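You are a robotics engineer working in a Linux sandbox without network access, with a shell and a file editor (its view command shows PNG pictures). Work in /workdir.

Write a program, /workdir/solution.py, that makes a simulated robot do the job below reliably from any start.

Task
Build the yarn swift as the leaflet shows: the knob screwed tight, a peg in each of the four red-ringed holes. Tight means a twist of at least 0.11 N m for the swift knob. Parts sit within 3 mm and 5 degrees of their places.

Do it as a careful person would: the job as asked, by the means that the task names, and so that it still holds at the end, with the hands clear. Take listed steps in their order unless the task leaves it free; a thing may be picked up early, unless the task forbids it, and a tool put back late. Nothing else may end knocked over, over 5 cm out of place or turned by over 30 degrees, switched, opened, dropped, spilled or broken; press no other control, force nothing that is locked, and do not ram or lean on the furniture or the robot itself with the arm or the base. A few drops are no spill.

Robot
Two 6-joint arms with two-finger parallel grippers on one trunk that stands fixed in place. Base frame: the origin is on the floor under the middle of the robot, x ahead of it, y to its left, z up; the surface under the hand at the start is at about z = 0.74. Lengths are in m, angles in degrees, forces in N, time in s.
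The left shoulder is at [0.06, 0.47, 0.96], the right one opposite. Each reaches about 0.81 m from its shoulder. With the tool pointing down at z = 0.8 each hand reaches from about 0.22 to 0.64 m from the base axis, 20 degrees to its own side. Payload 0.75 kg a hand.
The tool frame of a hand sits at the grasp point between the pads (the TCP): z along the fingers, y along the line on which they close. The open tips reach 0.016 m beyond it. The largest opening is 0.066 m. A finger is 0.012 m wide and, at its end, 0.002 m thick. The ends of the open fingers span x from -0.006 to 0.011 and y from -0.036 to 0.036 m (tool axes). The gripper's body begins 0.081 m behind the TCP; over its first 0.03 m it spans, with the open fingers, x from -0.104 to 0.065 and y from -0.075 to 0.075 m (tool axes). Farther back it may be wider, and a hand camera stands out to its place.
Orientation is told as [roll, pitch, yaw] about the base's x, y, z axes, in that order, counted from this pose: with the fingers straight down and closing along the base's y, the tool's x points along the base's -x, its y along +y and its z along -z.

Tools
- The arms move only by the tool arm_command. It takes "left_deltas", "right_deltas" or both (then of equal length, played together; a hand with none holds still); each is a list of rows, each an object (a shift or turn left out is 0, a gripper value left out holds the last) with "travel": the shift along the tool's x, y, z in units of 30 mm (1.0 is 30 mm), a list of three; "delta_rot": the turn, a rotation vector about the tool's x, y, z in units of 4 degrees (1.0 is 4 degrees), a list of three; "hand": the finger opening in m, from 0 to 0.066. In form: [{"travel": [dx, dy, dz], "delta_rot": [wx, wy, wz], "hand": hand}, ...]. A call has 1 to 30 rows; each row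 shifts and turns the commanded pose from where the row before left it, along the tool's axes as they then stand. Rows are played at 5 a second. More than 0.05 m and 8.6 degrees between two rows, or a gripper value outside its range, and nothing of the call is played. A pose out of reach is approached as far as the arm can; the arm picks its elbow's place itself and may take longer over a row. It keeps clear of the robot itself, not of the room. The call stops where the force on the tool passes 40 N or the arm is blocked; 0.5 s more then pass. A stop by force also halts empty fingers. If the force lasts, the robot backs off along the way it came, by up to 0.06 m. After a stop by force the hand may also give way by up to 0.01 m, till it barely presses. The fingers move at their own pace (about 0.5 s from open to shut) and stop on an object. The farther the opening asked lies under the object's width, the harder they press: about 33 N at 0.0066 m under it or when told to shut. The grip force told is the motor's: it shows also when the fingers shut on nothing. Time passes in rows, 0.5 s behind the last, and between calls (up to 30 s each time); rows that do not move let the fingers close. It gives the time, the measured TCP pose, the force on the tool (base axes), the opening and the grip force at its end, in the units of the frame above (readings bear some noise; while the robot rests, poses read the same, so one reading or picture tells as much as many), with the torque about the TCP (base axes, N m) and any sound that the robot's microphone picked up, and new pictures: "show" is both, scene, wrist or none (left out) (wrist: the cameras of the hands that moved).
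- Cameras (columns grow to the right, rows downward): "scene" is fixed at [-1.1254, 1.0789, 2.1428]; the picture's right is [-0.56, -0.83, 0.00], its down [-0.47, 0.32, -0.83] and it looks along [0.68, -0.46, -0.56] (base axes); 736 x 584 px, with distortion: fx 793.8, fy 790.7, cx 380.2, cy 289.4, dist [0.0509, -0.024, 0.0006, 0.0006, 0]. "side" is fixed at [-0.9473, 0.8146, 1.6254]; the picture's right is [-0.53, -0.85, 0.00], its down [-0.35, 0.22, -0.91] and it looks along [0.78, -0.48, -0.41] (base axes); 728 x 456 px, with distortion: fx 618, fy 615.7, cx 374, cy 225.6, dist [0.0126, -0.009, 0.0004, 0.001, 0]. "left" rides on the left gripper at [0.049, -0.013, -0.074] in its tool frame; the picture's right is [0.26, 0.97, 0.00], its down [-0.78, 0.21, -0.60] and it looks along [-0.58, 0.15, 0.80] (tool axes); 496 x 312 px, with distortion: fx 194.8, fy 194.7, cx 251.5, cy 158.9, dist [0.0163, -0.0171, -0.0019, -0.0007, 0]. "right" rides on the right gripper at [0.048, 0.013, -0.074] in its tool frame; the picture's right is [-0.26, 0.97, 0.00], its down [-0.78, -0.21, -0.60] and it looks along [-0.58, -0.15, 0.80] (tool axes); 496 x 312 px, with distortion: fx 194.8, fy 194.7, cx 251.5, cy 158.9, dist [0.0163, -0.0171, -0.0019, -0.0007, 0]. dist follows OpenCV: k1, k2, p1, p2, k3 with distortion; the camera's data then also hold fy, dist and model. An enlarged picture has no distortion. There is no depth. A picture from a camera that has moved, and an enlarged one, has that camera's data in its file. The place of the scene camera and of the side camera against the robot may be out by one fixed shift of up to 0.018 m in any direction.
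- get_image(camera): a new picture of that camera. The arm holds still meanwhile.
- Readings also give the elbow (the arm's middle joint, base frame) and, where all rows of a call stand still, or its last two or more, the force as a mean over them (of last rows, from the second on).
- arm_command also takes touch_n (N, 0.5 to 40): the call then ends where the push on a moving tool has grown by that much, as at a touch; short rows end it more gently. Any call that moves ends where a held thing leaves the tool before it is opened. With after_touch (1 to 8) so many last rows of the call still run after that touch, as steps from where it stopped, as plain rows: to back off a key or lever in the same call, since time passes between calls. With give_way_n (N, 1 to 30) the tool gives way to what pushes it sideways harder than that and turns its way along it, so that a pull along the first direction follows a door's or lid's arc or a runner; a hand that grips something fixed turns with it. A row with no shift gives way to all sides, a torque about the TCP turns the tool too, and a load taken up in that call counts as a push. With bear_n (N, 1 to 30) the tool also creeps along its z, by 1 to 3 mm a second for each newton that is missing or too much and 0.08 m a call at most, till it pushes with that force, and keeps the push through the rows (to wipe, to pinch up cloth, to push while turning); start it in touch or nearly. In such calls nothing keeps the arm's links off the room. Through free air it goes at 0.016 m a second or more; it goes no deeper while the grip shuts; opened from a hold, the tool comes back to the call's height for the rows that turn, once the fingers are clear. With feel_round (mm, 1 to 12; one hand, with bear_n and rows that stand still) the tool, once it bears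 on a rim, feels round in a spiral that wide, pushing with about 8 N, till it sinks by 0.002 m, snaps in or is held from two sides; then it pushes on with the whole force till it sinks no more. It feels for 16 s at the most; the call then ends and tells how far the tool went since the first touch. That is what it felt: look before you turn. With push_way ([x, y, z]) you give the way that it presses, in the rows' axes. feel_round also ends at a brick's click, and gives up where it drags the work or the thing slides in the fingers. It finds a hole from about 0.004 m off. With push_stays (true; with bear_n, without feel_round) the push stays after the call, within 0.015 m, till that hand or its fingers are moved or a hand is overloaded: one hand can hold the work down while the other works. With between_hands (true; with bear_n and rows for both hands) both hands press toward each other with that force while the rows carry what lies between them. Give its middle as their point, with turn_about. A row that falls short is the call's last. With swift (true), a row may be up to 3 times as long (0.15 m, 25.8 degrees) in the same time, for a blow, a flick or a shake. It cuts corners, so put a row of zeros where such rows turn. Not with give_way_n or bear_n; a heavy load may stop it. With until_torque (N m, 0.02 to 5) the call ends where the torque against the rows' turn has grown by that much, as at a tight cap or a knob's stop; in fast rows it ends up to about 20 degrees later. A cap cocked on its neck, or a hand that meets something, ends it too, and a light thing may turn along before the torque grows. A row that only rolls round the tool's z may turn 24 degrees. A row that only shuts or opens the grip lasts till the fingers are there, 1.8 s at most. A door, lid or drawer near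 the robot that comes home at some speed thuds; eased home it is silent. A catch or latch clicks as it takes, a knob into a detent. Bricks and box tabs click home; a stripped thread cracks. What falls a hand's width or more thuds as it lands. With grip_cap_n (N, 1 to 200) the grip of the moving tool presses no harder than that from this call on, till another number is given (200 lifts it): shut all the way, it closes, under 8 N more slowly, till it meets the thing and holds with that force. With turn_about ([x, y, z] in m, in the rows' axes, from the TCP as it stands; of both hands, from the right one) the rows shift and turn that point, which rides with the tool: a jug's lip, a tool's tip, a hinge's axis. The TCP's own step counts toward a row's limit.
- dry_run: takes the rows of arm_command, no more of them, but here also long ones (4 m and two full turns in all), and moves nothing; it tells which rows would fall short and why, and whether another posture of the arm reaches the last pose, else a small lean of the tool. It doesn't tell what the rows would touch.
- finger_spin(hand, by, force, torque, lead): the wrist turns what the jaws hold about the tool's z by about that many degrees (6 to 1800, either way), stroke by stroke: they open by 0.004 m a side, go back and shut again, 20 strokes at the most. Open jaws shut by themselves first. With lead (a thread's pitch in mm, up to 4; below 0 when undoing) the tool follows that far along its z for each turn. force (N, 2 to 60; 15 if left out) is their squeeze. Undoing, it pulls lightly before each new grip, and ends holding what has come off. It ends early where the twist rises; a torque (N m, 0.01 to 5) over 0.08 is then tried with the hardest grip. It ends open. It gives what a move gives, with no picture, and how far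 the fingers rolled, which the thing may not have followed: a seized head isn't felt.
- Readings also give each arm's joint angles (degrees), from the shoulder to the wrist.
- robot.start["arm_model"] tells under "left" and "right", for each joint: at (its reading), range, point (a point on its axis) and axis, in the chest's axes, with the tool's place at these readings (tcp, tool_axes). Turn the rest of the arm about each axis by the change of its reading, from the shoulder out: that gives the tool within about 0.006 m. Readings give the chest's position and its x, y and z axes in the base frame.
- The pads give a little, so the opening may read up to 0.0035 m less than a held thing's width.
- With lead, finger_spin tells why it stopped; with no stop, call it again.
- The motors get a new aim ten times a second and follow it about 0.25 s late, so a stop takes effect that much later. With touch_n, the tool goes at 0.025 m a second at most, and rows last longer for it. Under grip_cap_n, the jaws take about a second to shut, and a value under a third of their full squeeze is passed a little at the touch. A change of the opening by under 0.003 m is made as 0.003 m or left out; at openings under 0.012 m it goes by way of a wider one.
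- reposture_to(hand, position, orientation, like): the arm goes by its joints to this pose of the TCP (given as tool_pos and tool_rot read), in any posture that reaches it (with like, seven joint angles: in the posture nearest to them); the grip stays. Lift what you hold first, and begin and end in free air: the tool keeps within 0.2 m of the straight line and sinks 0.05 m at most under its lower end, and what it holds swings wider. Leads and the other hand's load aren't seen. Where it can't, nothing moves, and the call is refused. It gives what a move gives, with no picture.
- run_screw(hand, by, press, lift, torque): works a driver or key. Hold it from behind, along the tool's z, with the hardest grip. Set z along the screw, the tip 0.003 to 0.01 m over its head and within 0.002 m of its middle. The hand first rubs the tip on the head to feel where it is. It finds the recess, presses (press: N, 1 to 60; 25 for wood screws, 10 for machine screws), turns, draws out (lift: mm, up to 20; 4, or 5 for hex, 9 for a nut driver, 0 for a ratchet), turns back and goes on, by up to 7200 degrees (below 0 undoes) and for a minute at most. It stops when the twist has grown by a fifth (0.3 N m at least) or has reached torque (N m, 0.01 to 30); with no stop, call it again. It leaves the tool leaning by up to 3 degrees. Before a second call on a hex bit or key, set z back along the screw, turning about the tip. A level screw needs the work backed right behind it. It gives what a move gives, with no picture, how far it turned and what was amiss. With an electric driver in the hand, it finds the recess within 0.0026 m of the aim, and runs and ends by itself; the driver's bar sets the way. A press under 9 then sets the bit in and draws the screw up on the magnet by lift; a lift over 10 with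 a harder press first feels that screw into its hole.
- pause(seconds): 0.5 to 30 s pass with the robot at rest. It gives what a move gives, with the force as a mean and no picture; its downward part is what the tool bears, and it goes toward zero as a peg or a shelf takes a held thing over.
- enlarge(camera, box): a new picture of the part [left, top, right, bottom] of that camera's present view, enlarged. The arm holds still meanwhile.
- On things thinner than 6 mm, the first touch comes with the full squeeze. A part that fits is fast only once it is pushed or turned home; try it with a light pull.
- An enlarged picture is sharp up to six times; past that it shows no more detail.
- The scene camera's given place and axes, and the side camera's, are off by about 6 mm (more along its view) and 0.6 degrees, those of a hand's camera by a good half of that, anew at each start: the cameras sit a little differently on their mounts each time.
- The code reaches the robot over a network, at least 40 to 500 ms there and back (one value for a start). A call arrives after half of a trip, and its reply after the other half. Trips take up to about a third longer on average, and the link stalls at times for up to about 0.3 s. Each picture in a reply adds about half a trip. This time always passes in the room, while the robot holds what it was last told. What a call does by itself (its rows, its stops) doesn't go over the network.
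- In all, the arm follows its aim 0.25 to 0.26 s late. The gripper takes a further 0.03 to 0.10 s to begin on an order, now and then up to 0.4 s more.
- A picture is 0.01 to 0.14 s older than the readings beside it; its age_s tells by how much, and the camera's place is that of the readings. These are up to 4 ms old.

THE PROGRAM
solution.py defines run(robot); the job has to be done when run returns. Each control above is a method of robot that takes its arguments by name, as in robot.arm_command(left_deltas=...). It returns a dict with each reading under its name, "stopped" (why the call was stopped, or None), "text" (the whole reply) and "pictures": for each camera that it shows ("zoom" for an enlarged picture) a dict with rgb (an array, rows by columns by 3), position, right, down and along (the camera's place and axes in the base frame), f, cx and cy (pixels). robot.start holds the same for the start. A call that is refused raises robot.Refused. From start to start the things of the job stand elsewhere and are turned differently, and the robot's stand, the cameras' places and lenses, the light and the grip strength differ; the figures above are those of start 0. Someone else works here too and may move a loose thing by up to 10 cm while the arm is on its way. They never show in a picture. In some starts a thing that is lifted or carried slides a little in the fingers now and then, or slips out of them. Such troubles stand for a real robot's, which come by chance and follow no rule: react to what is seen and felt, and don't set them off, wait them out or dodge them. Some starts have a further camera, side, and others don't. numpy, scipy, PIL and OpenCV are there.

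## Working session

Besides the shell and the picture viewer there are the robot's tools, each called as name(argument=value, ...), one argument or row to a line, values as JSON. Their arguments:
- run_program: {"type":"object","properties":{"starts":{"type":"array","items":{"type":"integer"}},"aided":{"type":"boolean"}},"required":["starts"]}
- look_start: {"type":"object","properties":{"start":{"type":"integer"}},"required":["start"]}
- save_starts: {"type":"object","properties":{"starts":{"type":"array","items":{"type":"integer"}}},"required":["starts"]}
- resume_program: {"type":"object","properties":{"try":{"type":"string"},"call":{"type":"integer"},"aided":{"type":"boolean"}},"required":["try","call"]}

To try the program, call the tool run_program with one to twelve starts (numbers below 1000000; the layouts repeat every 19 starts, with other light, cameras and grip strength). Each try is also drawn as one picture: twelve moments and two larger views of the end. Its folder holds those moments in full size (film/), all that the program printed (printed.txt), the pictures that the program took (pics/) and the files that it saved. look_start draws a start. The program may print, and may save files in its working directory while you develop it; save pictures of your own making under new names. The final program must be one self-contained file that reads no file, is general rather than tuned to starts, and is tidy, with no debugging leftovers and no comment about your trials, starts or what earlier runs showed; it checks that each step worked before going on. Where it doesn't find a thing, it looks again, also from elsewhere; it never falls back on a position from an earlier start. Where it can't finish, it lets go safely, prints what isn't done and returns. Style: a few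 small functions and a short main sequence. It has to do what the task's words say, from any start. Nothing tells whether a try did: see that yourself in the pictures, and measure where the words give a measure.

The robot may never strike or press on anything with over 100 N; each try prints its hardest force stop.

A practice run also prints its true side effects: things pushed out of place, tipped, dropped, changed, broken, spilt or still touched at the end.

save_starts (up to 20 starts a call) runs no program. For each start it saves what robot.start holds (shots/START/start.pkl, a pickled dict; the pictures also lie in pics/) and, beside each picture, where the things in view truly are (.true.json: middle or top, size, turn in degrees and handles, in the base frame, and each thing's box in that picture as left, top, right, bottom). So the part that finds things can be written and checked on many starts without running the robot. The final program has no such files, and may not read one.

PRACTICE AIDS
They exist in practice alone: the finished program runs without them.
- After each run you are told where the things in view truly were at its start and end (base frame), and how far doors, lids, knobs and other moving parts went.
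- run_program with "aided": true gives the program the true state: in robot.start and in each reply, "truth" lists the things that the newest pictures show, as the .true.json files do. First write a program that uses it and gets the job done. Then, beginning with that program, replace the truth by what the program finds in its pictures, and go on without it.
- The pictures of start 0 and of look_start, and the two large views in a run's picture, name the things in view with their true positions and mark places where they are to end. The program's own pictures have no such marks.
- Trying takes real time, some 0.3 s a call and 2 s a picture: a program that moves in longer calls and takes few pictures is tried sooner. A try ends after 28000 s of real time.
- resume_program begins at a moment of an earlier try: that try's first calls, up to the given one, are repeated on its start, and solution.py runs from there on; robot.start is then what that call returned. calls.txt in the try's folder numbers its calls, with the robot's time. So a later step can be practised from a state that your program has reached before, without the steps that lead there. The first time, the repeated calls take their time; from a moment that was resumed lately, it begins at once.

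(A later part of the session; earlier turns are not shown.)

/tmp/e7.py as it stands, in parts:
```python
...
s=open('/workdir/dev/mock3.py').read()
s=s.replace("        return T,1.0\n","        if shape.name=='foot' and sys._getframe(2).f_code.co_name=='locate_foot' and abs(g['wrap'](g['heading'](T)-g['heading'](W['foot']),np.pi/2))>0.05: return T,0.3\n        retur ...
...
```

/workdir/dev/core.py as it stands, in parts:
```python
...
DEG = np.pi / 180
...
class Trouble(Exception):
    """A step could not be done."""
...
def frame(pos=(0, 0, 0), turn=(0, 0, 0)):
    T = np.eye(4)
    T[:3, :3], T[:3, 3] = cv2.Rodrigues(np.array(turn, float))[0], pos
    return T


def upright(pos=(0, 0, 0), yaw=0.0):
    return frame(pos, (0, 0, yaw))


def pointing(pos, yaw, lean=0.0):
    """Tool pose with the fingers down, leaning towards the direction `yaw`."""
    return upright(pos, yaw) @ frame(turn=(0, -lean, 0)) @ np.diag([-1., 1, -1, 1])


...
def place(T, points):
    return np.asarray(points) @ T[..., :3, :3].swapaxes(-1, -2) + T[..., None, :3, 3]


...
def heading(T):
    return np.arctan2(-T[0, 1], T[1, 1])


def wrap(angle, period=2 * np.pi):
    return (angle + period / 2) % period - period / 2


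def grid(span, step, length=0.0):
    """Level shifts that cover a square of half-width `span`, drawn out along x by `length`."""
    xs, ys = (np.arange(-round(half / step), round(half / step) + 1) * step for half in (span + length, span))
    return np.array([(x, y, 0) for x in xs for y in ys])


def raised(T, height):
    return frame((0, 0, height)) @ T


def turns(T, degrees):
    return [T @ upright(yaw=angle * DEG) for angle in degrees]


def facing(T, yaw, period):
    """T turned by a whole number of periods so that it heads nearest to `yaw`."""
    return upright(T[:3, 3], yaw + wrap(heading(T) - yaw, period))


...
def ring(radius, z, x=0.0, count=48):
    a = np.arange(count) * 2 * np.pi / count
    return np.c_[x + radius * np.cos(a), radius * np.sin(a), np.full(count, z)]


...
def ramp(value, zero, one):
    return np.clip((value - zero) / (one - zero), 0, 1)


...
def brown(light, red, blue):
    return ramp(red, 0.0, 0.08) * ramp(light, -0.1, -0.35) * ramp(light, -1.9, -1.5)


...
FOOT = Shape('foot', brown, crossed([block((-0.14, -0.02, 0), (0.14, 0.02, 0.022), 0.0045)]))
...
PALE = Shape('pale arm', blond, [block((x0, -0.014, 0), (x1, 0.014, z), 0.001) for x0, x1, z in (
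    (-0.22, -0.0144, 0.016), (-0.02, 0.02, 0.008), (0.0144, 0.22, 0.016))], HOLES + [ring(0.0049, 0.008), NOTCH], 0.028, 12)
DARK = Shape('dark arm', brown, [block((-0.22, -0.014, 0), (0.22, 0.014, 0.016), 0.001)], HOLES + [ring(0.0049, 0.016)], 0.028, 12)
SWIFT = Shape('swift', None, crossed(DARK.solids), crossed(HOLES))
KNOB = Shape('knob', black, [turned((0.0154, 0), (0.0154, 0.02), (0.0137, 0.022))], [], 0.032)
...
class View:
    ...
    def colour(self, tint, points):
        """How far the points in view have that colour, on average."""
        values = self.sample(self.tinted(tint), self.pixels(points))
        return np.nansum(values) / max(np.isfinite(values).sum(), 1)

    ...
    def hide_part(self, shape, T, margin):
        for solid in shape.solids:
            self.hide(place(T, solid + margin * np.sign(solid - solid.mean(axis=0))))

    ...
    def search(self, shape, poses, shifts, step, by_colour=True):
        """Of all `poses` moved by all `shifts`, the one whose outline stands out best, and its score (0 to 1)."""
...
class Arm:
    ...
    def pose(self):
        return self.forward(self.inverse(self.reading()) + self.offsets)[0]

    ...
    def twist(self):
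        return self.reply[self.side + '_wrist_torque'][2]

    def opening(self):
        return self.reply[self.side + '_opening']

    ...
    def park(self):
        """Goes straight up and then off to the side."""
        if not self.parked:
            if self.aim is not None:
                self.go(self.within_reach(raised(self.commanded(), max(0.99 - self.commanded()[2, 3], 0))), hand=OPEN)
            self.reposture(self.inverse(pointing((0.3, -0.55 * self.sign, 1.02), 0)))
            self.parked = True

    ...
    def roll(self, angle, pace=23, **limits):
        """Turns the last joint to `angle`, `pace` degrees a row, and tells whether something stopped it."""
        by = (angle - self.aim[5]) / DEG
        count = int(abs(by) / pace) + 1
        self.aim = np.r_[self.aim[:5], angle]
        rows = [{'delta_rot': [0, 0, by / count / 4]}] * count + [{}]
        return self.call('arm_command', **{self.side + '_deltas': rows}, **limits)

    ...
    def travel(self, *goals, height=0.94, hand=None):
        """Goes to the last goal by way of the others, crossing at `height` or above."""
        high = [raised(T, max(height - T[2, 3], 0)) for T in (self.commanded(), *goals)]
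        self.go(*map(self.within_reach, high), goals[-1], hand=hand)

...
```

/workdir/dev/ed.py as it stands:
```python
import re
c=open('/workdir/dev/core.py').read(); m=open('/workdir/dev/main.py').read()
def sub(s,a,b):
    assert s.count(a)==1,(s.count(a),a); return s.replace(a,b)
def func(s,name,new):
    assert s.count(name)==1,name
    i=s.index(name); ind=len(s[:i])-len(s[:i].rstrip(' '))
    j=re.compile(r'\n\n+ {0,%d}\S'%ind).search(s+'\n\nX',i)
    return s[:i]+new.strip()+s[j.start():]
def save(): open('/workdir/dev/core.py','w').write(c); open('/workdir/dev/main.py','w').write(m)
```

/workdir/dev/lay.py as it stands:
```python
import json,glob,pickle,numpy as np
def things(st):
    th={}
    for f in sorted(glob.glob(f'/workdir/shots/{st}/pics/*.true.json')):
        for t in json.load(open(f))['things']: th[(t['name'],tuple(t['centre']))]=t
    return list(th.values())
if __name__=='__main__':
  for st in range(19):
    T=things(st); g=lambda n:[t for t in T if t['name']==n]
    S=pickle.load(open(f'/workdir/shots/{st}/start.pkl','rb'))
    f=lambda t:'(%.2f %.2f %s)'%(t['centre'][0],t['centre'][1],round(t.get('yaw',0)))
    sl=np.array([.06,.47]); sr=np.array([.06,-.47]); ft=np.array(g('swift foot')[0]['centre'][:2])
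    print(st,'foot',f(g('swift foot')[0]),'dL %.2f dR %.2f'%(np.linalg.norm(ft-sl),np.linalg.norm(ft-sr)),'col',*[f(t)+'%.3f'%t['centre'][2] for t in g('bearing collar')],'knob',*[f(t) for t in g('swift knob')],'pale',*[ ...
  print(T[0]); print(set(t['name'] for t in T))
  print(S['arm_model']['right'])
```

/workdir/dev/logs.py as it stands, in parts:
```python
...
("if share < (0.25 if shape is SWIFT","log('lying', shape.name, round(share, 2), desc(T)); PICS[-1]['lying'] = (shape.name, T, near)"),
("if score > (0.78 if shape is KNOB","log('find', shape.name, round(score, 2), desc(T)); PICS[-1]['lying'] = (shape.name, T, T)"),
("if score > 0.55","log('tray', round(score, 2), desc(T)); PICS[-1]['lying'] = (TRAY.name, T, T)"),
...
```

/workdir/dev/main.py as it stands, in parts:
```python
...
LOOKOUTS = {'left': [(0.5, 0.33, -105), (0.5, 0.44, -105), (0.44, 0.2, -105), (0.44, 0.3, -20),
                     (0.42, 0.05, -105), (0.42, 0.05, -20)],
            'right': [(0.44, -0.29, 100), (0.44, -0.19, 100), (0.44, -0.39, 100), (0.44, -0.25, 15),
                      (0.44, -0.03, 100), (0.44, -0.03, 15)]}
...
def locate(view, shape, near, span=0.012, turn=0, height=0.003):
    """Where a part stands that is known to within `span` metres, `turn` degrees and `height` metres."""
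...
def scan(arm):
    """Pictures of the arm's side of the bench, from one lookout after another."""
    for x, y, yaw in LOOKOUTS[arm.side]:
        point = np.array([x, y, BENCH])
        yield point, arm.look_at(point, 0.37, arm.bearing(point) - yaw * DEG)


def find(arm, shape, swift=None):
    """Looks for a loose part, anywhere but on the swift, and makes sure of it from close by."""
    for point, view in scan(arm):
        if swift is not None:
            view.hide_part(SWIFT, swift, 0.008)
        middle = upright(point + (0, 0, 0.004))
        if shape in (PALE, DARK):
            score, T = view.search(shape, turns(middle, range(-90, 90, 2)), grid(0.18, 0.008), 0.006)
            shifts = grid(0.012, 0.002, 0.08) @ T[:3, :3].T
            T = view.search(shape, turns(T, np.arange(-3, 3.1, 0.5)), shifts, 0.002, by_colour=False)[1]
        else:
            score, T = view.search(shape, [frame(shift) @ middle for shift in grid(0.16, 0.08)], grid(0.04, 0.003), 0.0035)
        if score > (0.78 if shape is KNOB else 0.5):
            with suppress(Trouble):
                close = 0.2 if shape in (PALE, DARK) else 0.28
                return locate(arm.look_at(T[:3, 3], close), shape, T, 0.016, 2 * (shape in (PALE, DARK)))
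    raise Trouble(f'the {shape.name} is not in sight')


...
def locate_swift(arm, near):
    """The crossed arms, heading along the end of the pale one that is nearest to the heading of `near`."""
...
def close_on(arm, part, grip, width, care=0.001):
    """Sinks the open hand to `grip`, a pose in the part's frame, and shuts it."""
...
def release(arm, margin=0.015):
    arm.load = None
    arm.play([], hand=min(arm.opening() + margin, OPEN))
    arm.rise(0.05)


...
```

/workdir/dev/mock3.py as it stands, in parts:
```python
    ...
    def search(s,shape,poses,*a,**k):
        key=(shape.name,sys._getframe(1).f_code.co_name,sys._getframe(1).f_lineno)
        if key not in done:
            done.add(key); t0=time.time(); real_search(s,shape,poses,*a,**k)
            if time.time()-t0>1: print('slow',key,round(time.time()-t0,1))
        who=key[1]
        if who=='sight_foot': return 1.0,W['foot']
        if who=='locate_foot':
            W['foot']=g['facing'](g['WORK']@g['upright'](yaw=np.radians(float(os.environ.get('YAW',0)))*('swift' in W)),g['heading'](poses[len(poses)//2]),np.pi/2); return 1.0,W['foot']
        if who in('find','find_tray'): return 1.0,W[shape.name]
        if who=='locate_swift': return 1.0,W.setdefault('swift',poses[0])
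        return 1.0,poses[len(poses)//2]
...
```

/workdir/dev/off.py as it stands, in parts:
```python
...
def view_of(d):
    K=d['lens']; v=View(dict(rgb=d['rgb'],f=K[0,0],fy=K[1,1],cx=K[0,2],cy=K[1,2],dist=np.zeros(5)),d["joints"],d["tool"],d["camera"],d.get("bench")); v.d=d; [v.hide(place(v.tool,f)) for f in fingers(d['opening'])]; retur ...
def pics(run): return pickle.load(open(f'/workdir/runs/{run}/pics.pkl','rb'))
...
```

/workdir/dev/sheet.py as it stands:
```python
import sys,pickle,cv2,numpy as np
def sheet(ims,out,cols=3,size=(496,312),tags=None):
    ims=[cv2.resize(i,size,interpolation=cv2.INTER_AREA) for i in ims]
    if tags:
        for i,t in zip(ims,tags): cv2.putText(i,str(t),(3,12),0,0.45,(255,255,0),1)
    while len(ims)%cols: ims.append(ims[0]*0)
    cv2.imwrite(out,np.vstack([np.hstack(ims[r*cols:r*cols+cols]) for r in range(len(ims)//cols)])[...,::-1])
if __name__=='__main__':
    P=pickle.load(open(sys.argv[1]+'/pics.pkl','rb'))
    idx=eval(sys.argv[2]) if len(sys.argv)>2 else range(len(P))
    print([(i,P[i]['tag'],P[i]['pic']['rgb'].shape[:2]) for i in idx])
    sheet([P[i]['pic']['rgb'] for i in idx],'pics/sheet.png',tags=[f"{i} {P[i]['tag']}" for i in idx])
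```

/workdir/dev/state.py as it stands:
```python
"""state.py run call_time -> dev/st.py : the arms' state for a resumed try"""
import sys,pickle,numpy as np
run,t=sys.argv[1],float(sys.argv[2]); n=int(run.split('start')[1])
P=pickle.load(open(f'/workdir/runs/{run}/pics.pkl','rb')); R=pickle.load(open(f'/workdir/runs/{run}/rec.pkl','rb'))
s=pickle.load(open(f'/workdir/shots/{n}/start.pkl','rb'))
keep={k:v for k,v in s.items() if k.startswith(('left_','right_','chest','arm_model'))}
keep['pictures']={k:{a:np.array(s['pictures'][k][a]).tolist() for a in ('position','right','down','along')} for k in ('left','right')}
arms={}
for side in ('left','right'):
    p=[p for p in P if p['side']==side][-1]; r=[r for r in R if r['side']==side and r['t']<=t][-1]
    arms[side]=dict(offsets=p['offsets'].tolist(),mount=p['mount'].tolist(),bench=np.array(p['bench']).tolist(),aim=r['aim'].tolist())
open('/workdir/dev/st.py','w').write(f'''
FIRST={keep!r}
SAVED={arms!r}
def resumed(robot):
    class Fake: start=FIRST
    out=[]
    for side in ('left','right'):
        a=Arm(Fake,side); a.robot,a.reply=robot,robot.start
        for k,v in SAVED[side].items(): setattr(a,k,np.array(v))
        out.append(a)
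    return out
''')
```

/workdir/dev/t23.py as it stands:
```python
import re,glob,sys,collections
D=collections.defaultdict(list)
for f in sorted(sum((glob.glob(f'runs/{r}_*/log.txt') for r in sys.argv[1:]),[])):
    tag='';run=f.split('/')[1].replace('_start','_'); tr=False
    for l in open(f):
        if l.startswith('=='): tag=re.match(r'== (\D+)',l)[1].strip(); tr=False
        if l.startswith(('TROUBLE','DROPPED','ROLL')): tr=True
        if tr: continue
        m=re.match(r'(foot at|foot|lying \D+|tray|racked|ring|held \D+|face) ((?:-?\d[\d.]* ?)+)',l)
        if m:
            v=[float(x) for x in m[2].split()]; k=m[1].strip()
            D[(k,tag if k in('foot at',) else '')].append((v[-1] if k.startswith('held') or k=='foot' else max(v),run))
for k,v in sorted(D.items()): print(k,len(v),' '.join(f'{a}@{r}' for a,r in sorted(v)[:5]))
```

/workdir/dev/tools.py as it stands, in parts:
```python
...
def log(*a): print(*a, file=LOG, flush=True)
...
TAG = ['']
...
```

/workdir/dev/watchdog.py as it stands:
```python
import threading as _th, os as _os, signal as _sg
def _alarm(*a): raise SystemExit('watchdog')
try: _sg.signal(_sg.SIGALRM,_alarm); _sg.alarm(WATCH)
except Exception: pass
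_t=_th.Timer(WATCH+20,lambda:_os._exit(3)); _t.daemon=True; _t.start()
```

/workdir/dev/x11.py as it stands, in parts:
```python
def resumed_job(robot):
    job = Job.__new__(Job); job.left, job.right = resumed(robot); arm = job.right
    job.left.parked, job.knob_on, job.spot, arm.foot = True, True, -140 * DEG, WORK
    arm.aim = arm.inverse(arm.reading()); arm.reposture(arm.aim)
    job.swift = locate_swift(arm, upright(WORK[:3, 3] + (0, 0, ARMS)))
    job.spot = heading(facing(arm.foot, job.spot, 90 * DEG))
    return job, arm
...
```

```bash
cd /workdir && python3 dev/t23.py 048 2>&1 | cut -c1-220 | head -50; grep -h -E "^(UPRIGHT)" runs/048_*/log.txt | awk '{print $2}' | sort -n | tr '\n' ' '; echo; grep -h -E "^hole" runs/048_*/log.txt | awk '{print 3*$2+$3}' | sort -n | tail -5
```

```text
('face', '') 23 0.41@048_93 0.51@048_90 0.58@048_80 0.61@048_82 0.62@048_82
('foot', '') 216 0.51@048_82 0.51@048_89 0.52@048_80 0.52@048_90 0.52@048_91
('foot at', 'collar') 10 0.56@048_82 0.56@048_90 0.59@048_81 0.59@048_95 0.61@048_96
('foot at', 'dark arm') 23 0.49@048_90 0.5@048_91 0.61@048_81 0.63@048_88 0.65@048_80
('foot at', 'foot') 14 0.86@048_92 0.87@048_80 0.89@048_82 0.9@048_96 0.92@048_91
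('foot at', 'joint') 11 0.42@048_89 0.44@048_91 0.47@048_81 0.49@048_80 0.5@048_82
('foot at', 'knob') 26 0.36@048_96 0.42@048_91 0.44@048_80 0.44@048_81 0.45@048_89
('foot at', 'last look') 11 0.46@048_96 0.52@048_90 0.52@048_92 0.55@048_80 0.55@048_82
('foot at', 'pale arm') 23 0.77@048_93 0.79@048_82 0.79@048_95 0.8@048_89 0.82@048_80
('foot at', 'peg') 93 0.18@048_90 0.3@048_90 0.41@048_96 0.42@048_81 0.43@048_81
('held collar', '') 30 0.61@048_90 0.66@048_80 0.66@048_88 0.66@048_96 0.67@048_93
('held dark arm', '') 33 0.69@048_81 0.71@048_91 0.77@048_96 0.82@048_94 0.83@048_92
('held knob', '') 33 0.57@048_88 0.59@048_90 0.6@048_92 0.6@048_94 0.61@048_81
('held pale arm', '') 33 0.61@048_90 0.61@048_93 0.67@048_80 0.72@048_81 0.72@048_82
('held peg', '') 132 0.36@048_91 0.39@048_90 0.43@048_96 0.47@048_92 0.47@048_96
('lying collar', '') 24 0.35@048_92 0.77@048_90 0.78@048_88 0.78@048_91 0.79@048_81
('lying dark arm', '') 22 0.81@048_90 0.84@048_80 0.86@048_82 0.88@048_80 0.89@048_90
('lying knob', '') 22 0.59@048_82 0.65@048_96 0.67@048_88 0.68@048_82 0.68@048_91
('lying pale arm', '') 36 0.61@048_93 0.63@048_90 0.65@048_80 0.67@048_82 0.67@048_91
('lying swift', '') 130 0.42@048_90 0.42@048_96 0.43@048_90 0.43@048_91 0.43@048_91
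('racked', '') 44 0.44@048_88 0.44@048_89 0.44@048_89 0.44@048_92 0.45@048_88
('ring', '') 176 0.17@048_96 0.21@048_82 0.21@048_89 0.21@048_92 0.22@048_96
('tray', '') 103 0.2@048_89 0.2@048_89 0.21@048_89 0.21@048_89 0.21@048_89
0.47 0.48 0.49 0.5 0.5 0.52 0.54 0.56 0.57 0.59 0.61 0.61 0.61 0.61 0.62 0.63 0.63 0.64 0.66 0.66 0.66 0.67 0.67 0.67 0.67 0.68 0.68 0.68 0.69 0.69 0.69 0.69 0.69 0.69 0.69 0.7 0.7 0.7 0.71 0.72 0.72 0.72 0.72 0.72 0.73 0.73 0.74 0.74 0.74 0.74 0.74 0.74 0.75 0.75 0.75 0.75 0.75 0.75 0.75 0.76 0.77 0.77 0.77 0.77 0.77 0.78 0.79 0.8 0.8 0.8 0.81 0.81 0.82 0.82 0.82 0.83 0.83 0.83 0.85 0.86 0.87 0.87 0.87 0.87 0.9 0.92 0.92 0.92 
1.58
1.62
1.63
1.67
1.69
```

```bash
cd /workdir && cat > dev/t40.py <<'EOF'
exec(open('/workdir/dev/off.py').read()); exec(open('/workdir/dev/main.py').read())
from multiprocessing import Pool
def b2(light, red, blue): return ramp(red + 0.5 * blue, 0.03, 0.11) * ramp(light, -0.1, -0.35) * ramp(light, -1.9, -1.5)
class A:
    def look_at(s,*a): return view_of(s.d)
def one(run):
    P=pics(run); out=[]
    idx=[i for i,d in enumerate(P) if d.get('lying',[0])[0]=='foot' and d['tag'] in('joint','knob','peg 1','peg 3','last look') and d['opening']>0.06]
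    for i in idx[::2]:
        T=P[i]['lying'][1]; r=[]
        for t in (brown,b2):
            FOOT.tint=t; a=A(); a.d=P[i]
            try: locate_swift(a,upright((*T[:2,3],0.782),0))
            except Trouble: r+=[99,99]; continue
            r+=[wrap(heading(a.foot)-heading(T),np.pi/2)/DEG,1000*np.linalg.norm((a.foot-T)[:2,3])]
        out.append((run,i,r))
    return out
runs=sorted(r.split('/')[-1] for k in sys.argv[1:] for r in glob.glob(f'/workdir/runs/{k}_*'))
R=sum(Pool(2).map(one,runs),[])
A_=np.abs([r[2] for r in R]); print(len(R)); print(np.percentile(A_,[50,90,98,100],axis=0).T)
for r in sorted(R,key=lambda r:-abs(r[2][2]))[:8]: print(r[0],r[1],np.array(r[2]))
EOF
time python3 dev/t40.py 034 048
cat > dev/t41.py <<'EOF'
exec(open('/workdir/dev/off.py').read()); exec(open('/workdir/dev/main.py').read())
from multiprocessing import Pool
def b2(light, red, blue): return ramp(red + 0.5 * blue, 0.03, 0.11) * ramp(light, -0.1, -0.35) * ramp(light, -1.9, -1.5)
def one(run):
    P=pics(run); out=[]
    idx=[i for i,d in enumerate(P) if d.get('lying',[0])[0]=='dark arm' and abs(d['lying'][1][2,3]-0.744)<1e-6]
    for i,(x,y,_) in zip(idx[:6],LOOKOUTS['left']):
        v=view_of(P[i]); r=[]
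        for t in (brown,b2):
            DARK.tint=t; sc,T=v.search(DARK,turns(upright((x,y,0.744)),range(-90,90,2)),grid(0.18,0.008),0.006); r+=[sc,T[0,3],T[1,3]]
        out.append((run,i,r))
    return out
for run in sys.argv[1:]:
    for r in one(run): print(r[0],r[1],np.array(r[2]))
EOF
time python3 dev/t41.py 048_start93 034_start83 025_start64 023_start45 021_start26 048_start90
```

```text
84
[[0.01 0.03 0.1  0.16]
 [0.03 0.13 0.96 1.96]
 [0.02 0.1  0.16 0.41]
 [0.08 0.42 1.65 1.93]]
048_start89 58 [0.02 0.04 0.41 0.94]
048_start82 40 [0.03 0.09 0.16 0.47]
048_start82 51 [0.02 0.05 0.15 0.44]
048_start96 83 [0.16 0.65 0.15 0.66]
048_start81 66 [-0.    0.04 -0.14  0.58]
048_start91 42 [-0.    0.02 -0.11  0.32]
034_start82 48 [0.   0.02 0.1  0.29]
048_start89 66 [-0.    0.02 -0.1   0.22]
048_start93 34 [0.38 0.47 0.43 0.7  0.48 0.43]
048_start93 35 [0.46 0.49 0.44 0.81 0.49 0.44]
048_start93 36 [0.28 0.32 0.02 0.32 0.46 0.02]
048_start93 37 [0.42 0.54 0.45 0.46 0.38 0.42]
048_start93 38 [ 0.24  0.44 -0.03  0.38  0.38 -0.1 ]
048_start93 39 [0.21 0.44 0.04 0.45 0.46 0.03]
034_start83 36 [0.35 0.44 0.46 0.47 0.44 0.46]
034_start83 37 [0.73 0.44 0.46 0.96 0.44 0.46]
025_start64 36 [0.35 0.43 0.46 0.47 0.44 0.46]
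025_start64 37 [0.66 0.43 0.46 0.93 0.43 0.46]
023_start45 36 [0.34 0.44 0.46 0.47 0.44 0.46]
023_start45 37 [0.57 0.44 0.46 0.77 0.44 0.46]
021_start26 36 [0.42 0.44 0.46 0.47 0.44 0.46]
021_start26 37 [0.62 0.44 0.46 0.81 0.44 0.46]
048_start90 34 [0.34 0.59 0.47 0.37 0.59 0.47]
048_start90 35 [0.74 0.59 0.47 0.94 0.59 0.47]
real	1m32.666s
user	2m42.385s
sys	0m8.790s

real	1m1.789s
user	0m52.689s
sys	0m12.103s
```

```bash
cd /workdir && cat > /tmp/e1.py <<'EOF'
exec(open('/workdir/dev/ed.py').read())
c=sub(c,"return ramp(red, 0.0, 0.08) * ramp(light, -0.1, -0.35) * ramp(light, -1.9, -1.5)","return ramp(red + blue / 2, 0.03, 0.11) * ramp(light, -0.1, -0.35) * ramp(light, -1.9, -1.5)")
save()
EOF
python3 /tmp/e1.py
cat > dev/t42.py <<'EOF'
import glob,re,sys,collections,numpy as np
D=collections.defaultdict(list)
for f in sorted(g for k in sys.argv[1:] for g in glob.glob(f'/workdir/runs/{k}_*/log.txt')):
    L=[l for l in open(f) if not l.startswith('   ')]; run=f.split('/')[-2].replace('start','')
    cur=None
    for l in L+['end']:
        m=re.match(r'(find (?:pale arm|dark arm|collar|knob)|tray) ([\d.]+)',l)
        if m and cur and cur[0]==m[1]: cur[1].append(float(m[2])); continue
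        if cur: D[cur[0]].append((max(cur[1]),len(cur[1]),run)); cur=None
        if m: cur=(m[1],[float(m[2])])
for k,v in D.items(): print(k,len(v),'median',np.median([x[0] for x in v]),sorted(v)[:9],'\n   most looks',sorted(v,key=lambda x:-x[1])[:5])
EOF
python3 dev/t42.py 022 023 025 034 048
```

```text
tray 346 median 0.77 [(0.55, 1, '023_68'), (0.56, 1, '025_73'), (0.57, 1, '025_73'), (0.57, 1, '025_73'), (0.57, 1, '034_86'), (0.57, 1, '048_92'), (0.58, 1, '025_67'), (0.58, 1, '025_73'), (0.58, 1, '025_73')] 
   most looks [(0.79, 3, '022_40'), (0.66, 3, '022_46'), (0.67, 3, '022_46'), (0.67, 3, '022_46'), (0.7, 3, '022_46')]
find collar 72 median 0.825 [(0.33, 6, '034_81'), (0.34, 6, '034_81'), (0.34, 6, '034_81'), (0.38, 6, '034_81'), (0.41, 6, '034_81'), (0.46, 6, '034_81'), (0.54, 1, '034_86'), (0.58, 2, '025_61'), (0.61, 1, '025_67')] 
   most looks [(0.34, 6, '034_81'), (0.34, 6, '034_81'), (0.46, 6, '034_81'), (0.41, 6, '034_81'), (0.38, 6, '034_81')]
find pale arm 61 median 0.85 [(0.57, 1, '034_84'), (0.58, 1, '025_65'), (0.62, 1, '034_87'), (0.63, 1, '022_46'), (0.67, 1, '023_68'), (0.68, 1, '022_49'), (0.7, 1, '023_49'), (0.74, 1, '048_89'), (0.75, 1, '022_50')] 
   most looks [(0.89, 1, '022_38'), (0.83, 1, '022_40'), (0.85, 1, '022_40'), (0.77, 1, '022_41'), (0.88, 1, '022_43')]
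find dark arm 68 median 0.665 [(0.44, 6, '048_93'), (0.45, 6, '048_93'), (0.46, 6, '048_93'), (0.46, 6, '048_93'), (0.47, 6, '048_93'), (0.49, 6, '048_93'), (0.53, 1, '025_74'), (0.53, 1, '048_94'), (0.54, 1, '034_84')] 
   most looks [(0.46, 6, '048_93'), (0.44, 6, '048_93'), (0.49, 6, '048_93'), (0.47, 6, '048_93'), (0.46, 6, '048_93')]
find knob 72 median 0.87 [(0.61, 6, '025_70'), (0.61, 6, '048_89'), (0.68, 6, '022_38'), (0.68, 6, '025_73'), (0.68, 6, '048_92'), (0.69, 6, '023_57'), (0.69, 6, '048_95'), (0.7, 6, '034_76'), (0.79, 1, '034_83')] 
   most looks [(0.68, 6, '022_38'), (0.97, 6, '022_45'), (0.69, 6, '023_57'), (0.61, 6, '025_70'), (0.68, 6, '025_73')]
```

```bash
cd /workdir && cat > dev/t43.py <<'EOF'
exec(open('/workdir/dev/off.py').read())
D={}
for run in sorted(r.split('/')[-1] for k in sys.argv[1:] for r in glob.glob(f'/workdir/runs/{k}_*')):
    try: P=pics(run)
    except Exception: continue
    for i,d in enumerate(P):
        k=d.get('lying',[0])[0]
        if k in('pale arm','dark arm','collar','knob') and i+1<len(P) and abs(d['lying'][1][2,3]-0.744)<1e-6 and P[i+1].get('lying',[0])[0]==k and abs(P[i+1]['lying'][1][2,3]-0.744)>1e-6:
            v=view_of(d); T=P[i+1]['lying'][1]
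            pts={'collar':ring(0.012,0.02),'knob':ring(0.008,0.022)}.get(k,np.array([(x,y,0.016) for x in np.r_[np.arange(-0.1,-0.03,0.01),np.arange(0.03,0.1,0.01)] for y in (-0.005,0,0.005)]))
            T=upright((*d['lying'][1][:2,3],0.744),heading(d['lying'][1]))
            D.setdefault(k,[]).append([float(v.colour(f,place(T,pts))) for f in (lambda l,r,b:l,lambda l,r,b:r,lambda l,r,b:b)]+[int(run.split('start')[1])])
for k,A in D.items():
    A=np.array(A); print(k,len(A)); print(np.percentile(A[:,:3],[0,3,10,50,90,97,100],axis=0).T, A[A[:,:3].argmin(0),3],A[A[:,:3].argmax(0),3])
EOF
python3 dev/t43.py 021 022 023 025 034 048
```

```text
collar 78
[[ 0.05  0.18  0.25  0.38  0.49  0.58  0.63]
 [-0.23 -0.21 -0.19 -0.17 -0.15 -0.14 -0.13]
 [ 0.18  0.26  0.28  0.3   0.33  0.36  0.37]] [84. 90. 81.] [42. 81. 49.]
pale arm 73
[[ 0.14  0.16  0.19  0.3   0.39  0.4   0.49]
 [-0.11 -0.11 -0.1  -0.07 -0.06 -0.05 -0.05]
 [ 0.09  0.09  0.1   0.11  0.13  0.14  0.15]] [28. 82. 28.] [91. 59. 93.]
dark arm 74
[[-0.73 -0.65 -0.54 -0.44 -0.33 -0.29 -0.26]
 [ 0.03  0.03  0.04  0.05  0.07  0.08  0.09]
 [ 0.11  0.12  0.12  0.15  0.17  0.18  0.2 ]] [40. 84. 82.] [70. 23. 84.]
knob 69
[[-0.86 -0.82 -0.75 -0.61 -0.45 -0.39 -0.38]
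 [-0.2  -0.2  -0.19 -0.18 -0.17 -0.15 -0.14]
 [ 0.28  0.29  0.3   0.34  0.36  0.37  0.37]] [82. 63. 62.] [86. 68. 50.]
```

```bash
cd /workdir && for r in runs/048_*; do echo -n "$r: "; grep '^lying swift' $r/log.txt | awk '{gsub(/[\[\]]/," "); printf "(%.0f,%.0f) ", $4,$5}'; echo; grep '^creep' $r/log.txt | awk '{printf "%s ", $2}'; echo; done; tail -4 runs/048_start91/calls.txt | cut -c1-200; tail -3 runs/048_start91/log.txt | cut -c1-200
```

```text
runs/048_start80: (414,-34) (414,-33) (412,-35) (419,-28) (419,-28) (421,-29) (422,-32) (421,-26) (420,-29) (420,-29) (420,-29) (420,-26) 
0.13 0.43 
runs/048_start81: (412,-29) (413,-28) (415,-26) (415,-23) (415,-24) (416,-24) (415,-24) (415,-24) (415,-24) (415,-27) (415,-24) 
0.16 0.33 
runs/048_start82: (419,-30) (418,-30) (416,-29) (415,-30) (417,-32) (416,-31) (412,-32) (416,-29) (415,-29) (417,-31) (415,-30) 
0.27 
runs/048_start88: (430,-27) (430,-27) (428,-25) (428,-24) (427,-25) (427,-25) (428,-25) (427,-25) (427,-24) (422,-33) (420,-36) (422,-32) (422,-32) 
0.21 0.25 0.5 
runs/048_start89: (419,-26) (420,-25) (422,-24) (413,-26) (416,-27) (420,-26) (419,-26) (420,-26) (419,-27) (420,-28) (419,-27) (421,-25) (419,-26) 
0.1 0.37 
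runs/048_start90: (430,-30) (430,-30) (428,-29) (431,-31) (429,-30) (424,-33) (427,-30) (429,-31) (427,-29) (426,-32) (428,-29) 
0.22 0.36 
runs/048_start91: (429,-31) (429,-31) (418,-27) (420,-27) (420,-28) (419,-28) (420,-26) (420,-27) (420,-27) (418,-29) (418,-30) 
0.2 0.33 
runs/048_start92: (426,-22) (426,-21) (426,-22) (421,-23) (423,-24) (422,-23) (423,-24) (421,-22) (422,-24) (422,-23) (422,-23) (422,-22) 
0.18 0.17 0.44 
runs/048_start93: 

runs/048_start94: (411,-34) (411,-34) (410,-35) (409,-28) (421,-34) (418,-29) (420,-32) (422,-28) (421,-28) (420,-29) (420,-31) (419,-30) 
0.2 0.19 0.24 0.32 
runs/048_start95: (419,-27) (419,-27) (422,-26) (418,-30) (416,-30) (418,-31) (418,-33) (419,-30) (418,-30) (417,-31) (419,-30) (417,-32) 
0.16 0.21 0.25 0.59 
runs/048_start96: (424,-30) (424,-30) (422,-30) (420,-30) (422,-30) (421,-32) (421,-30) (420,-30) (421,-30) (422,-32) (422,-30) (423,-30) 
0.21 0.48 
826 1361.8 s arm_command
827 1361.9 s get_image
828 1363.4 s arm_command
829 1365.4 s reposture_to
UPRIGHT 0.61
   r 2 1363.4 at [ 303.9 -219.1  977.3] yaw 44.5 tilt [-16.3 -15.7] lag [ -3.2  -2.4 -12.7] [-0.1 -1.  -1.1  0.1  0.3  0.1] F [0.9, 1.0, -3.8] open 0.0655  
END 1605
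```

```bash
cd /workdir && cat > /tmp/e1.py <<'EOF'
exec(open('/workdir/dev/ed.py').read())
m=func(m,'def find(arm','''
def spot(view, shape, point):
    """The likeliest place of a loose part within a hand's length of `point`, and its score."""
    middle = upright(point + (0, 0, 0.004))
    if shape not in (PALE, DARK):
        return view.search(shape, [frame(shift) @ middle for shift in grid(0.16, 0.08)], grid(0.04, 0.003), 0.0035)
    score, T = view.search(shape, turns(middle, range(-90, 90, 2)), grid(0.18, 0.008), 0.006)
    shifts = grid(0.012, 0.002, 0.08) @ T[:3, :3].T
    return score, view.search(shape, turns(T, np.arange(-3, 3.1, 0.5)), shifts, 0.002, by_colour=False)[1]


def find(arm, shape, swift=None):
    """Looks for a loose part, anywhere but on the swift, and makes sure of it from close by."""
    close, turn = (0.2, 2) if shape in (PALE, DARK) else (0.28, 0)
    for least in (0.78,) if shape is KNOB else (0.5, 0.35):
        for point, view in scan(arm):
            if swift is not None:
                view.hide_part(SWIFT, swift, 0.008)
            score, T = spot(view, shape, point)
            if score > least:
                with suppress(Trouble):
                    return locate(arm.look_at(T[:3, 3], close), shape, T, 0.016, turn)
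    raise Trouble(f'the {shape.name} is not in sight')
'''.replace('def spot(','def likeliest(').replace('= spot(','= likeliest('))
save()
s=open('/workdir/dev/logs.py').read()
s=sub(s,'("if score > (0.78 if shape is KNOB"','("if score > least"')
open('/workdir/dev/logs.py','w').write(s)
EOF
python3 /tmp/e1.py; sed -i "s/if who in('find','find_tray')/if who in('likeliest','find_tray')/" dev/mock3.py; python3 dev/logs.py 3000 && timeout 500 python3 dev/mock3.py 0 17 | grep -v slow
cat > dev/x15.py <<'EOF'

def run(robot):
    TAG[0] = 'check'; job, arm = resumed_job(robot)
    for k in range(6):
        arm.roll(arm.aim[5] - 2 * DEG); print('free', arm.twist(), end='; ')
    print()
    seat, grip = upright(job.swift[:3, 3] + (0, 0, 0.018), heading(facing(job.swift, 60 * DEG, 90 * DEG)) + 45 * DEG), pointing((0, 0, 0.0215), 0)
    arm.travel(raised(seat @ grip, 0.11), height=0.94, hand=0.048)
    close_on(arm, seat, grip, KNOB.width)
    print('gripped', arm.twist(), arm.opening())
    for k in range(30):
        arm.roll(arm.aim[5] - 2 * DEG); print(round(heading(arm.pose()) / DEG, 1), arm.twist(), end='; ')
    release(arm); arm.park()
EOF
tail -1 runs/048_start82/calls.txt; tail -1 runs/048_start94/calls.txt;  python3 dev/state.py 048_start82 1409; python3 dev/logs.py 3000 st x11 x15
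```

```text
0 ok 719 calls 16.6 s
17 ok 718 calls 18.0 s
801 1408.7 s reposture_to
927 1921.5 s reposture_to
```

save_starts(
  starts=[94],
)

```text
shots/94: start.pkl, pics/000_scene.true.json, pics/000_right.true.json, pics/000_left.true.json, pics/000_side.true.json
```

resume_program(
  try="048_start82",
  call=801,
)

```text
start 82: the program ran to its end; ended at 1501 s after 69 calls; force stops 0; side effects: none; picture: runs/050_start82/film.png
truly, at the start (base frame, m): swift foot middle [0.515, 0.048, 0.775], turned -54.0 degrees; bearing collar middle [0.515, -0.204, 0.75], turned 86.0 degrees; pale swift arm middle [0.582, 0.36, 0.754], turned -6.0 degrees; dark swift arm middle [0.588, 0.426, 0.754], turned -6.0 degrees; yarn peg middle [0.441, -0.391, 0.803], turned -84.0 degrees; yarn peg middle [0.5, -0.385, 0.803], turned -84.0 degrees; yarn peg middle [0.56, -0.378, 0.803], turned -84.0 degrees; yarn peg middle [0.619, -0.371, 0.803], turned -84.0 degrees; swift knob middle [0.483, -0.289, 0.757], turned 35.0 degrees; peg tray middle [0.526, -0.346, 0.752], turned -84.0 degrees
truly, at the end (base frame, m): swift foot middle [0.417, -0.031, 0.775], turned -47.0 degrees; bearing collar middle [0.418, -0.031, 0.772], turned -143.0 degrees; pale swift arm middle [0.417, -0.031, 0.79], turned 43.0 degrees; dark swift arm middle [0.417, -0.031, 0.79], turned -46.0 degrees; yarn peg middle [0.521, -0.139, 0.837], turned -13.0 degrees; yarn peg middle [0.526, 0.072, 0.837], turned 77.0 degrees; yarn peg middle [0.313, 0.078, 0.837], turned 167.0 degrees; yarn peg middle [0.307, -0.133, 0.837], turned -132.0 degrees; swift knob middle [0.417, -0.031, 0.811], turned 55.0 degrees; pink napkin middle [0.455, 0.731, 0.76], its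 own corners [[0.452, 0.719, 0.74], [0.441, 0.677, 0.741], [0.515, 0.674, 0.741], [0.478, 0.806, 0.741]], 20% lying open; peg tray middle [0.529, -0.346, 0.752], turned -83.0 degrees; long tray middle [0.585, 0.393, 0.745], turned -96.0 degrees
free 0.0; free 0.01; free -0.01; free -0.03; free 0.01; free -0.02; 
gripped 0.01 0.0309
88.0 -0.2; 90.2 -0.2; 92.3 -0.2; 94.7 -0.17; 96.8 -0.19; 99.1 -0.15; 100.6 -0.12; 102.7 -0.1; 105.0 -0.1; 107.0 -0.04; 108.7 -0.08; 111.1 -0.08; 113.1 -0.01; 115.2 -0.04; 117.1 -0.05; 119.4 -0.02; 121.3 -0.06; 123.2 -0.07; 125.2 -0.09; 127.5 -0.04; 129.0 -0.06; 131.0 -0.03; 132.9 -0.02; 135.2 -0.05; 137.2 -0.05; 139.5 -0.05; 140.9 -0.06; 143.0 -0.04; 145.0 -0.04; 147.0 -0.03;
```

```bash
cd /workdir; python3 dev/state.py 048_start94 1922; python3 dev/logs.py 3000 st x11 x15
```

```text
(no output)
```

resume_program(
  try="048_start94",
  call=927,
)

```text
start 94: the program ran to its end; ended at 2031 s after 68 calls; force stops 0; side effects: none; picture: runs/051_start94/film.png
truly, at the start (base frame, m): swift foot middle [0.41, 0.1, 0.775], turned 33.0 degrees; bearing collar middle [0.408, -0.169, 0.75], turned -8.0 degrees; pale swift arm middle [0.431, 0.375, 0.754], turned 2.0 degrees; dark swift arm middle [0.429, 0.441, 0.754], turned 2.0 degrees; yarn peg middle [0.276, -0.372, 0.803], turned -83.0 degrees; yarn peg middle [0.335, -0.364, 0.803], turned -83.0 degrees; yarn peg middle [0.395, -0.356, 0.803], turned -83.0 degrees; yarn peg middle [0.454, -0.348, 0.803], turned -83.0 degrees; swift knob middle [0.338, -0.283, 0.757], turned 125.0 degrees; peg tray middle [0.36, -0.325, 0.752], turned -83.0 degrees; long tray middle [0.43, 0.408, 0.745], turned -88.0 degrees
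truly, at the end (base frame, m): swift foot middle [0.424, -0.029, 0.775], turned -143.0 degrees; bearing collar middle [0.424, -0.029, 0.772], turned 3.0 degrees; pale swift arm middle [0.424, -0.029, 0.79], turned 38.0 degrees; dark swift arm middle [0.424, -0.029, 0.79], turned -52.0 degrees; yarn peg middle [0.517, -0.147, 0.837], turned -17.0 degrees; yarn peg middle [0.543, 0.063, 0.837], turned 73.0 degrees; yarn peg middle [0.331, 0.089, 0.837], turned 165.0 degrees; yarn peg middle [0.306, -0.121, 0.837], turned -143.0 degrees; swift knob middle [0.424, -0.029, 0.811], turned 96.0 degrees; long tray middle [0.43, 0.408, 0.745], turned -88.0 degrees; pink napkin middle [0.305, 0.781, 0.76], its own corners [[0.302, 0.769, 0.74], [0.291, 0.728, 0.741], [0.365, 0.724, 0.741], [0.328, 0.856, 0.741]], 20% lying open; peg tray middle [0.361, -0.324, 0.752], turned -82.0 degrees; yellow napkin middle [0.494, 0.738, 0.754], its own corners [[0.555, 0.829, 0.752], [0.506, 0.774, 0.741], [0.424, 0.629, 0.742], [0.468, 0.803, 0.741]], 29% lying open
free -0.01; free 0.02; free -0.01; free 0.0; free -0.04; free -0.04; 
gripped -0.03 0.0302
83.3 -0.25; 85.0 -0.24; 87.1 -0.26; 89.4 -0.26; 91.0 -0.18; 93.5 -0.15; 95.4 -0.14; 97.4 -0.18; 99.5 -0.15; 101.6 -0.14; 103.8 -0.13; 105.8 -0.14; 108.4 -0.12; 110.0 -0.06; 112.3 -0.03; 114.3 -0.03; 116.4 -0.09; 118.6 -0.05; 120.3 -0.05; 122.2 -0.04; 124.1 -0.04; 126.3 -0.05; 128.4 -0.01; 130.1 -0.07; 132.2 -0.05; 134.3 -0.01; 136.1 -0.07; 138.3 -0.05; 140.7 -0.03; 142.4 -0.06;
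```

```bash
cd /workdir; cat dev/core.py dev/main.py > /tmp/final.py; awk 'length>120 {print FILENAME": "FNR": "length": "$0}' dev/core.py dev/main.py; python3 - <<'EOF'
import ast,re
src=open('/tmp/final.py').read(); t=ast.parse(src)
names=[n.name for n in ast.walk(t) if isinstance(n,(ast.FunctionDef,ast.ClassDef))]+[x.id for n in t.body if isinstance(n,ast.Assign) for tt in n.targets for x in ast.walk(tt) if isinstance(x,ast.Name)]
print('unused:',[n for n in names if len(re.findall(r'\b'+n+r'\b',src))<2])
L=sorted(((n.end_lineno-n.lineno+1,n.name) for n in ast.walk(t) if isinstance(n,ast.FunctionDef)),reverse=True); print(L[:10], len(src.splitlines()))
EOF
```

```text
dev/core.py: 94: 123:     return np.unique((signs[:, None] * ((high - low) / 2 + radius * (ball - 1))).reshape(-1, 3), axis=0) + (low + high) / 2
dev/core.py: 178: 124:     (-0.22, -0.0144, 0.016), (-0.02, 0.02, 0.008), (0.0144, 0.22, 0.016))], HOLES + [ring(0.0049, 0.008), NOTCH], 0.028, 12)
dev/core.py: 179: 131: DARK = Shape('dark arm', brown, [block((-0.22, -0.014, 0), (0.22, 0.014, 0.016), 0.001)], HOLES + [ring(0.0049, 0.016)], 0.028, 12)
dev/core.py: 271: 121:         grid = at[:, None, None] + steps[:, None, None] * normal[:, None, None] + [[-1], [0], [1]] * along[:, None, None]
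dev/core.py: 281: 122:         offset = steps[7:][pick[1]] + 0.25 * (before - after)[pick] / np.minimum((before - 2 * here + after)[pick], -1e-6)
dev/main.py: 100: 135:             return min(turns(T, (0, 180)), key=lambda T: view.colour(grey, place(T, grid(0, 0.005, 0.1) + RACK[0][:3, 3] * (0, 1, 2))))
dev/main.py: 133: 122:     """Whether a ringed hole is 'empty', or its peg 'askew' or 'upright'. A peg hides the hole and the ring's far side."""
dev/main.py: 179: 126:     parts = [rim(0.18, 0.6, z) for z in (0.78, 0.805, 0.833)] + [place(foot, leg) for leg in crossed([rim(0.14, 0.02, LEGS)])]
dev/main.py: 180: 127:     parts += [place(tray, rim(0.124 + wall, 0.08 + wall, 0.024)) for wall in (0, 0.004)] + [place(tray @ T, peg) for T in pegs]
dev/main.py: 193: 130:     best = max((pointing(point, arm.bearing(point) + swing * DEG, lean * DEG) for swing in range(-130, 131, 5) for lean in leans),
dev/main.py: 478: 122:             put_on_spindle(arm, seat, mouth=0.012, home=0.006, sits=(0.0025, 0.011), below=(SWIFT, self.swift), wiggles=2)
dev/main.py: 566: 121:     steps += [(f'peg {k + 1}', job.right, job.fit_peg, k) for k in range(4)] + [('last look', job.right, job.check_pegs)]
unused: ['run']
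[(29, 'lower'), (22, 'outline'), (21, 'edges'), (20, 'put_on_spindle'), (20, 'fit'), (19, 'calibrate'), (17, 'set_foot'), (17, 'in_hand'), (16, 'put_in_ring'), (15, 'attempt')] 1101
```

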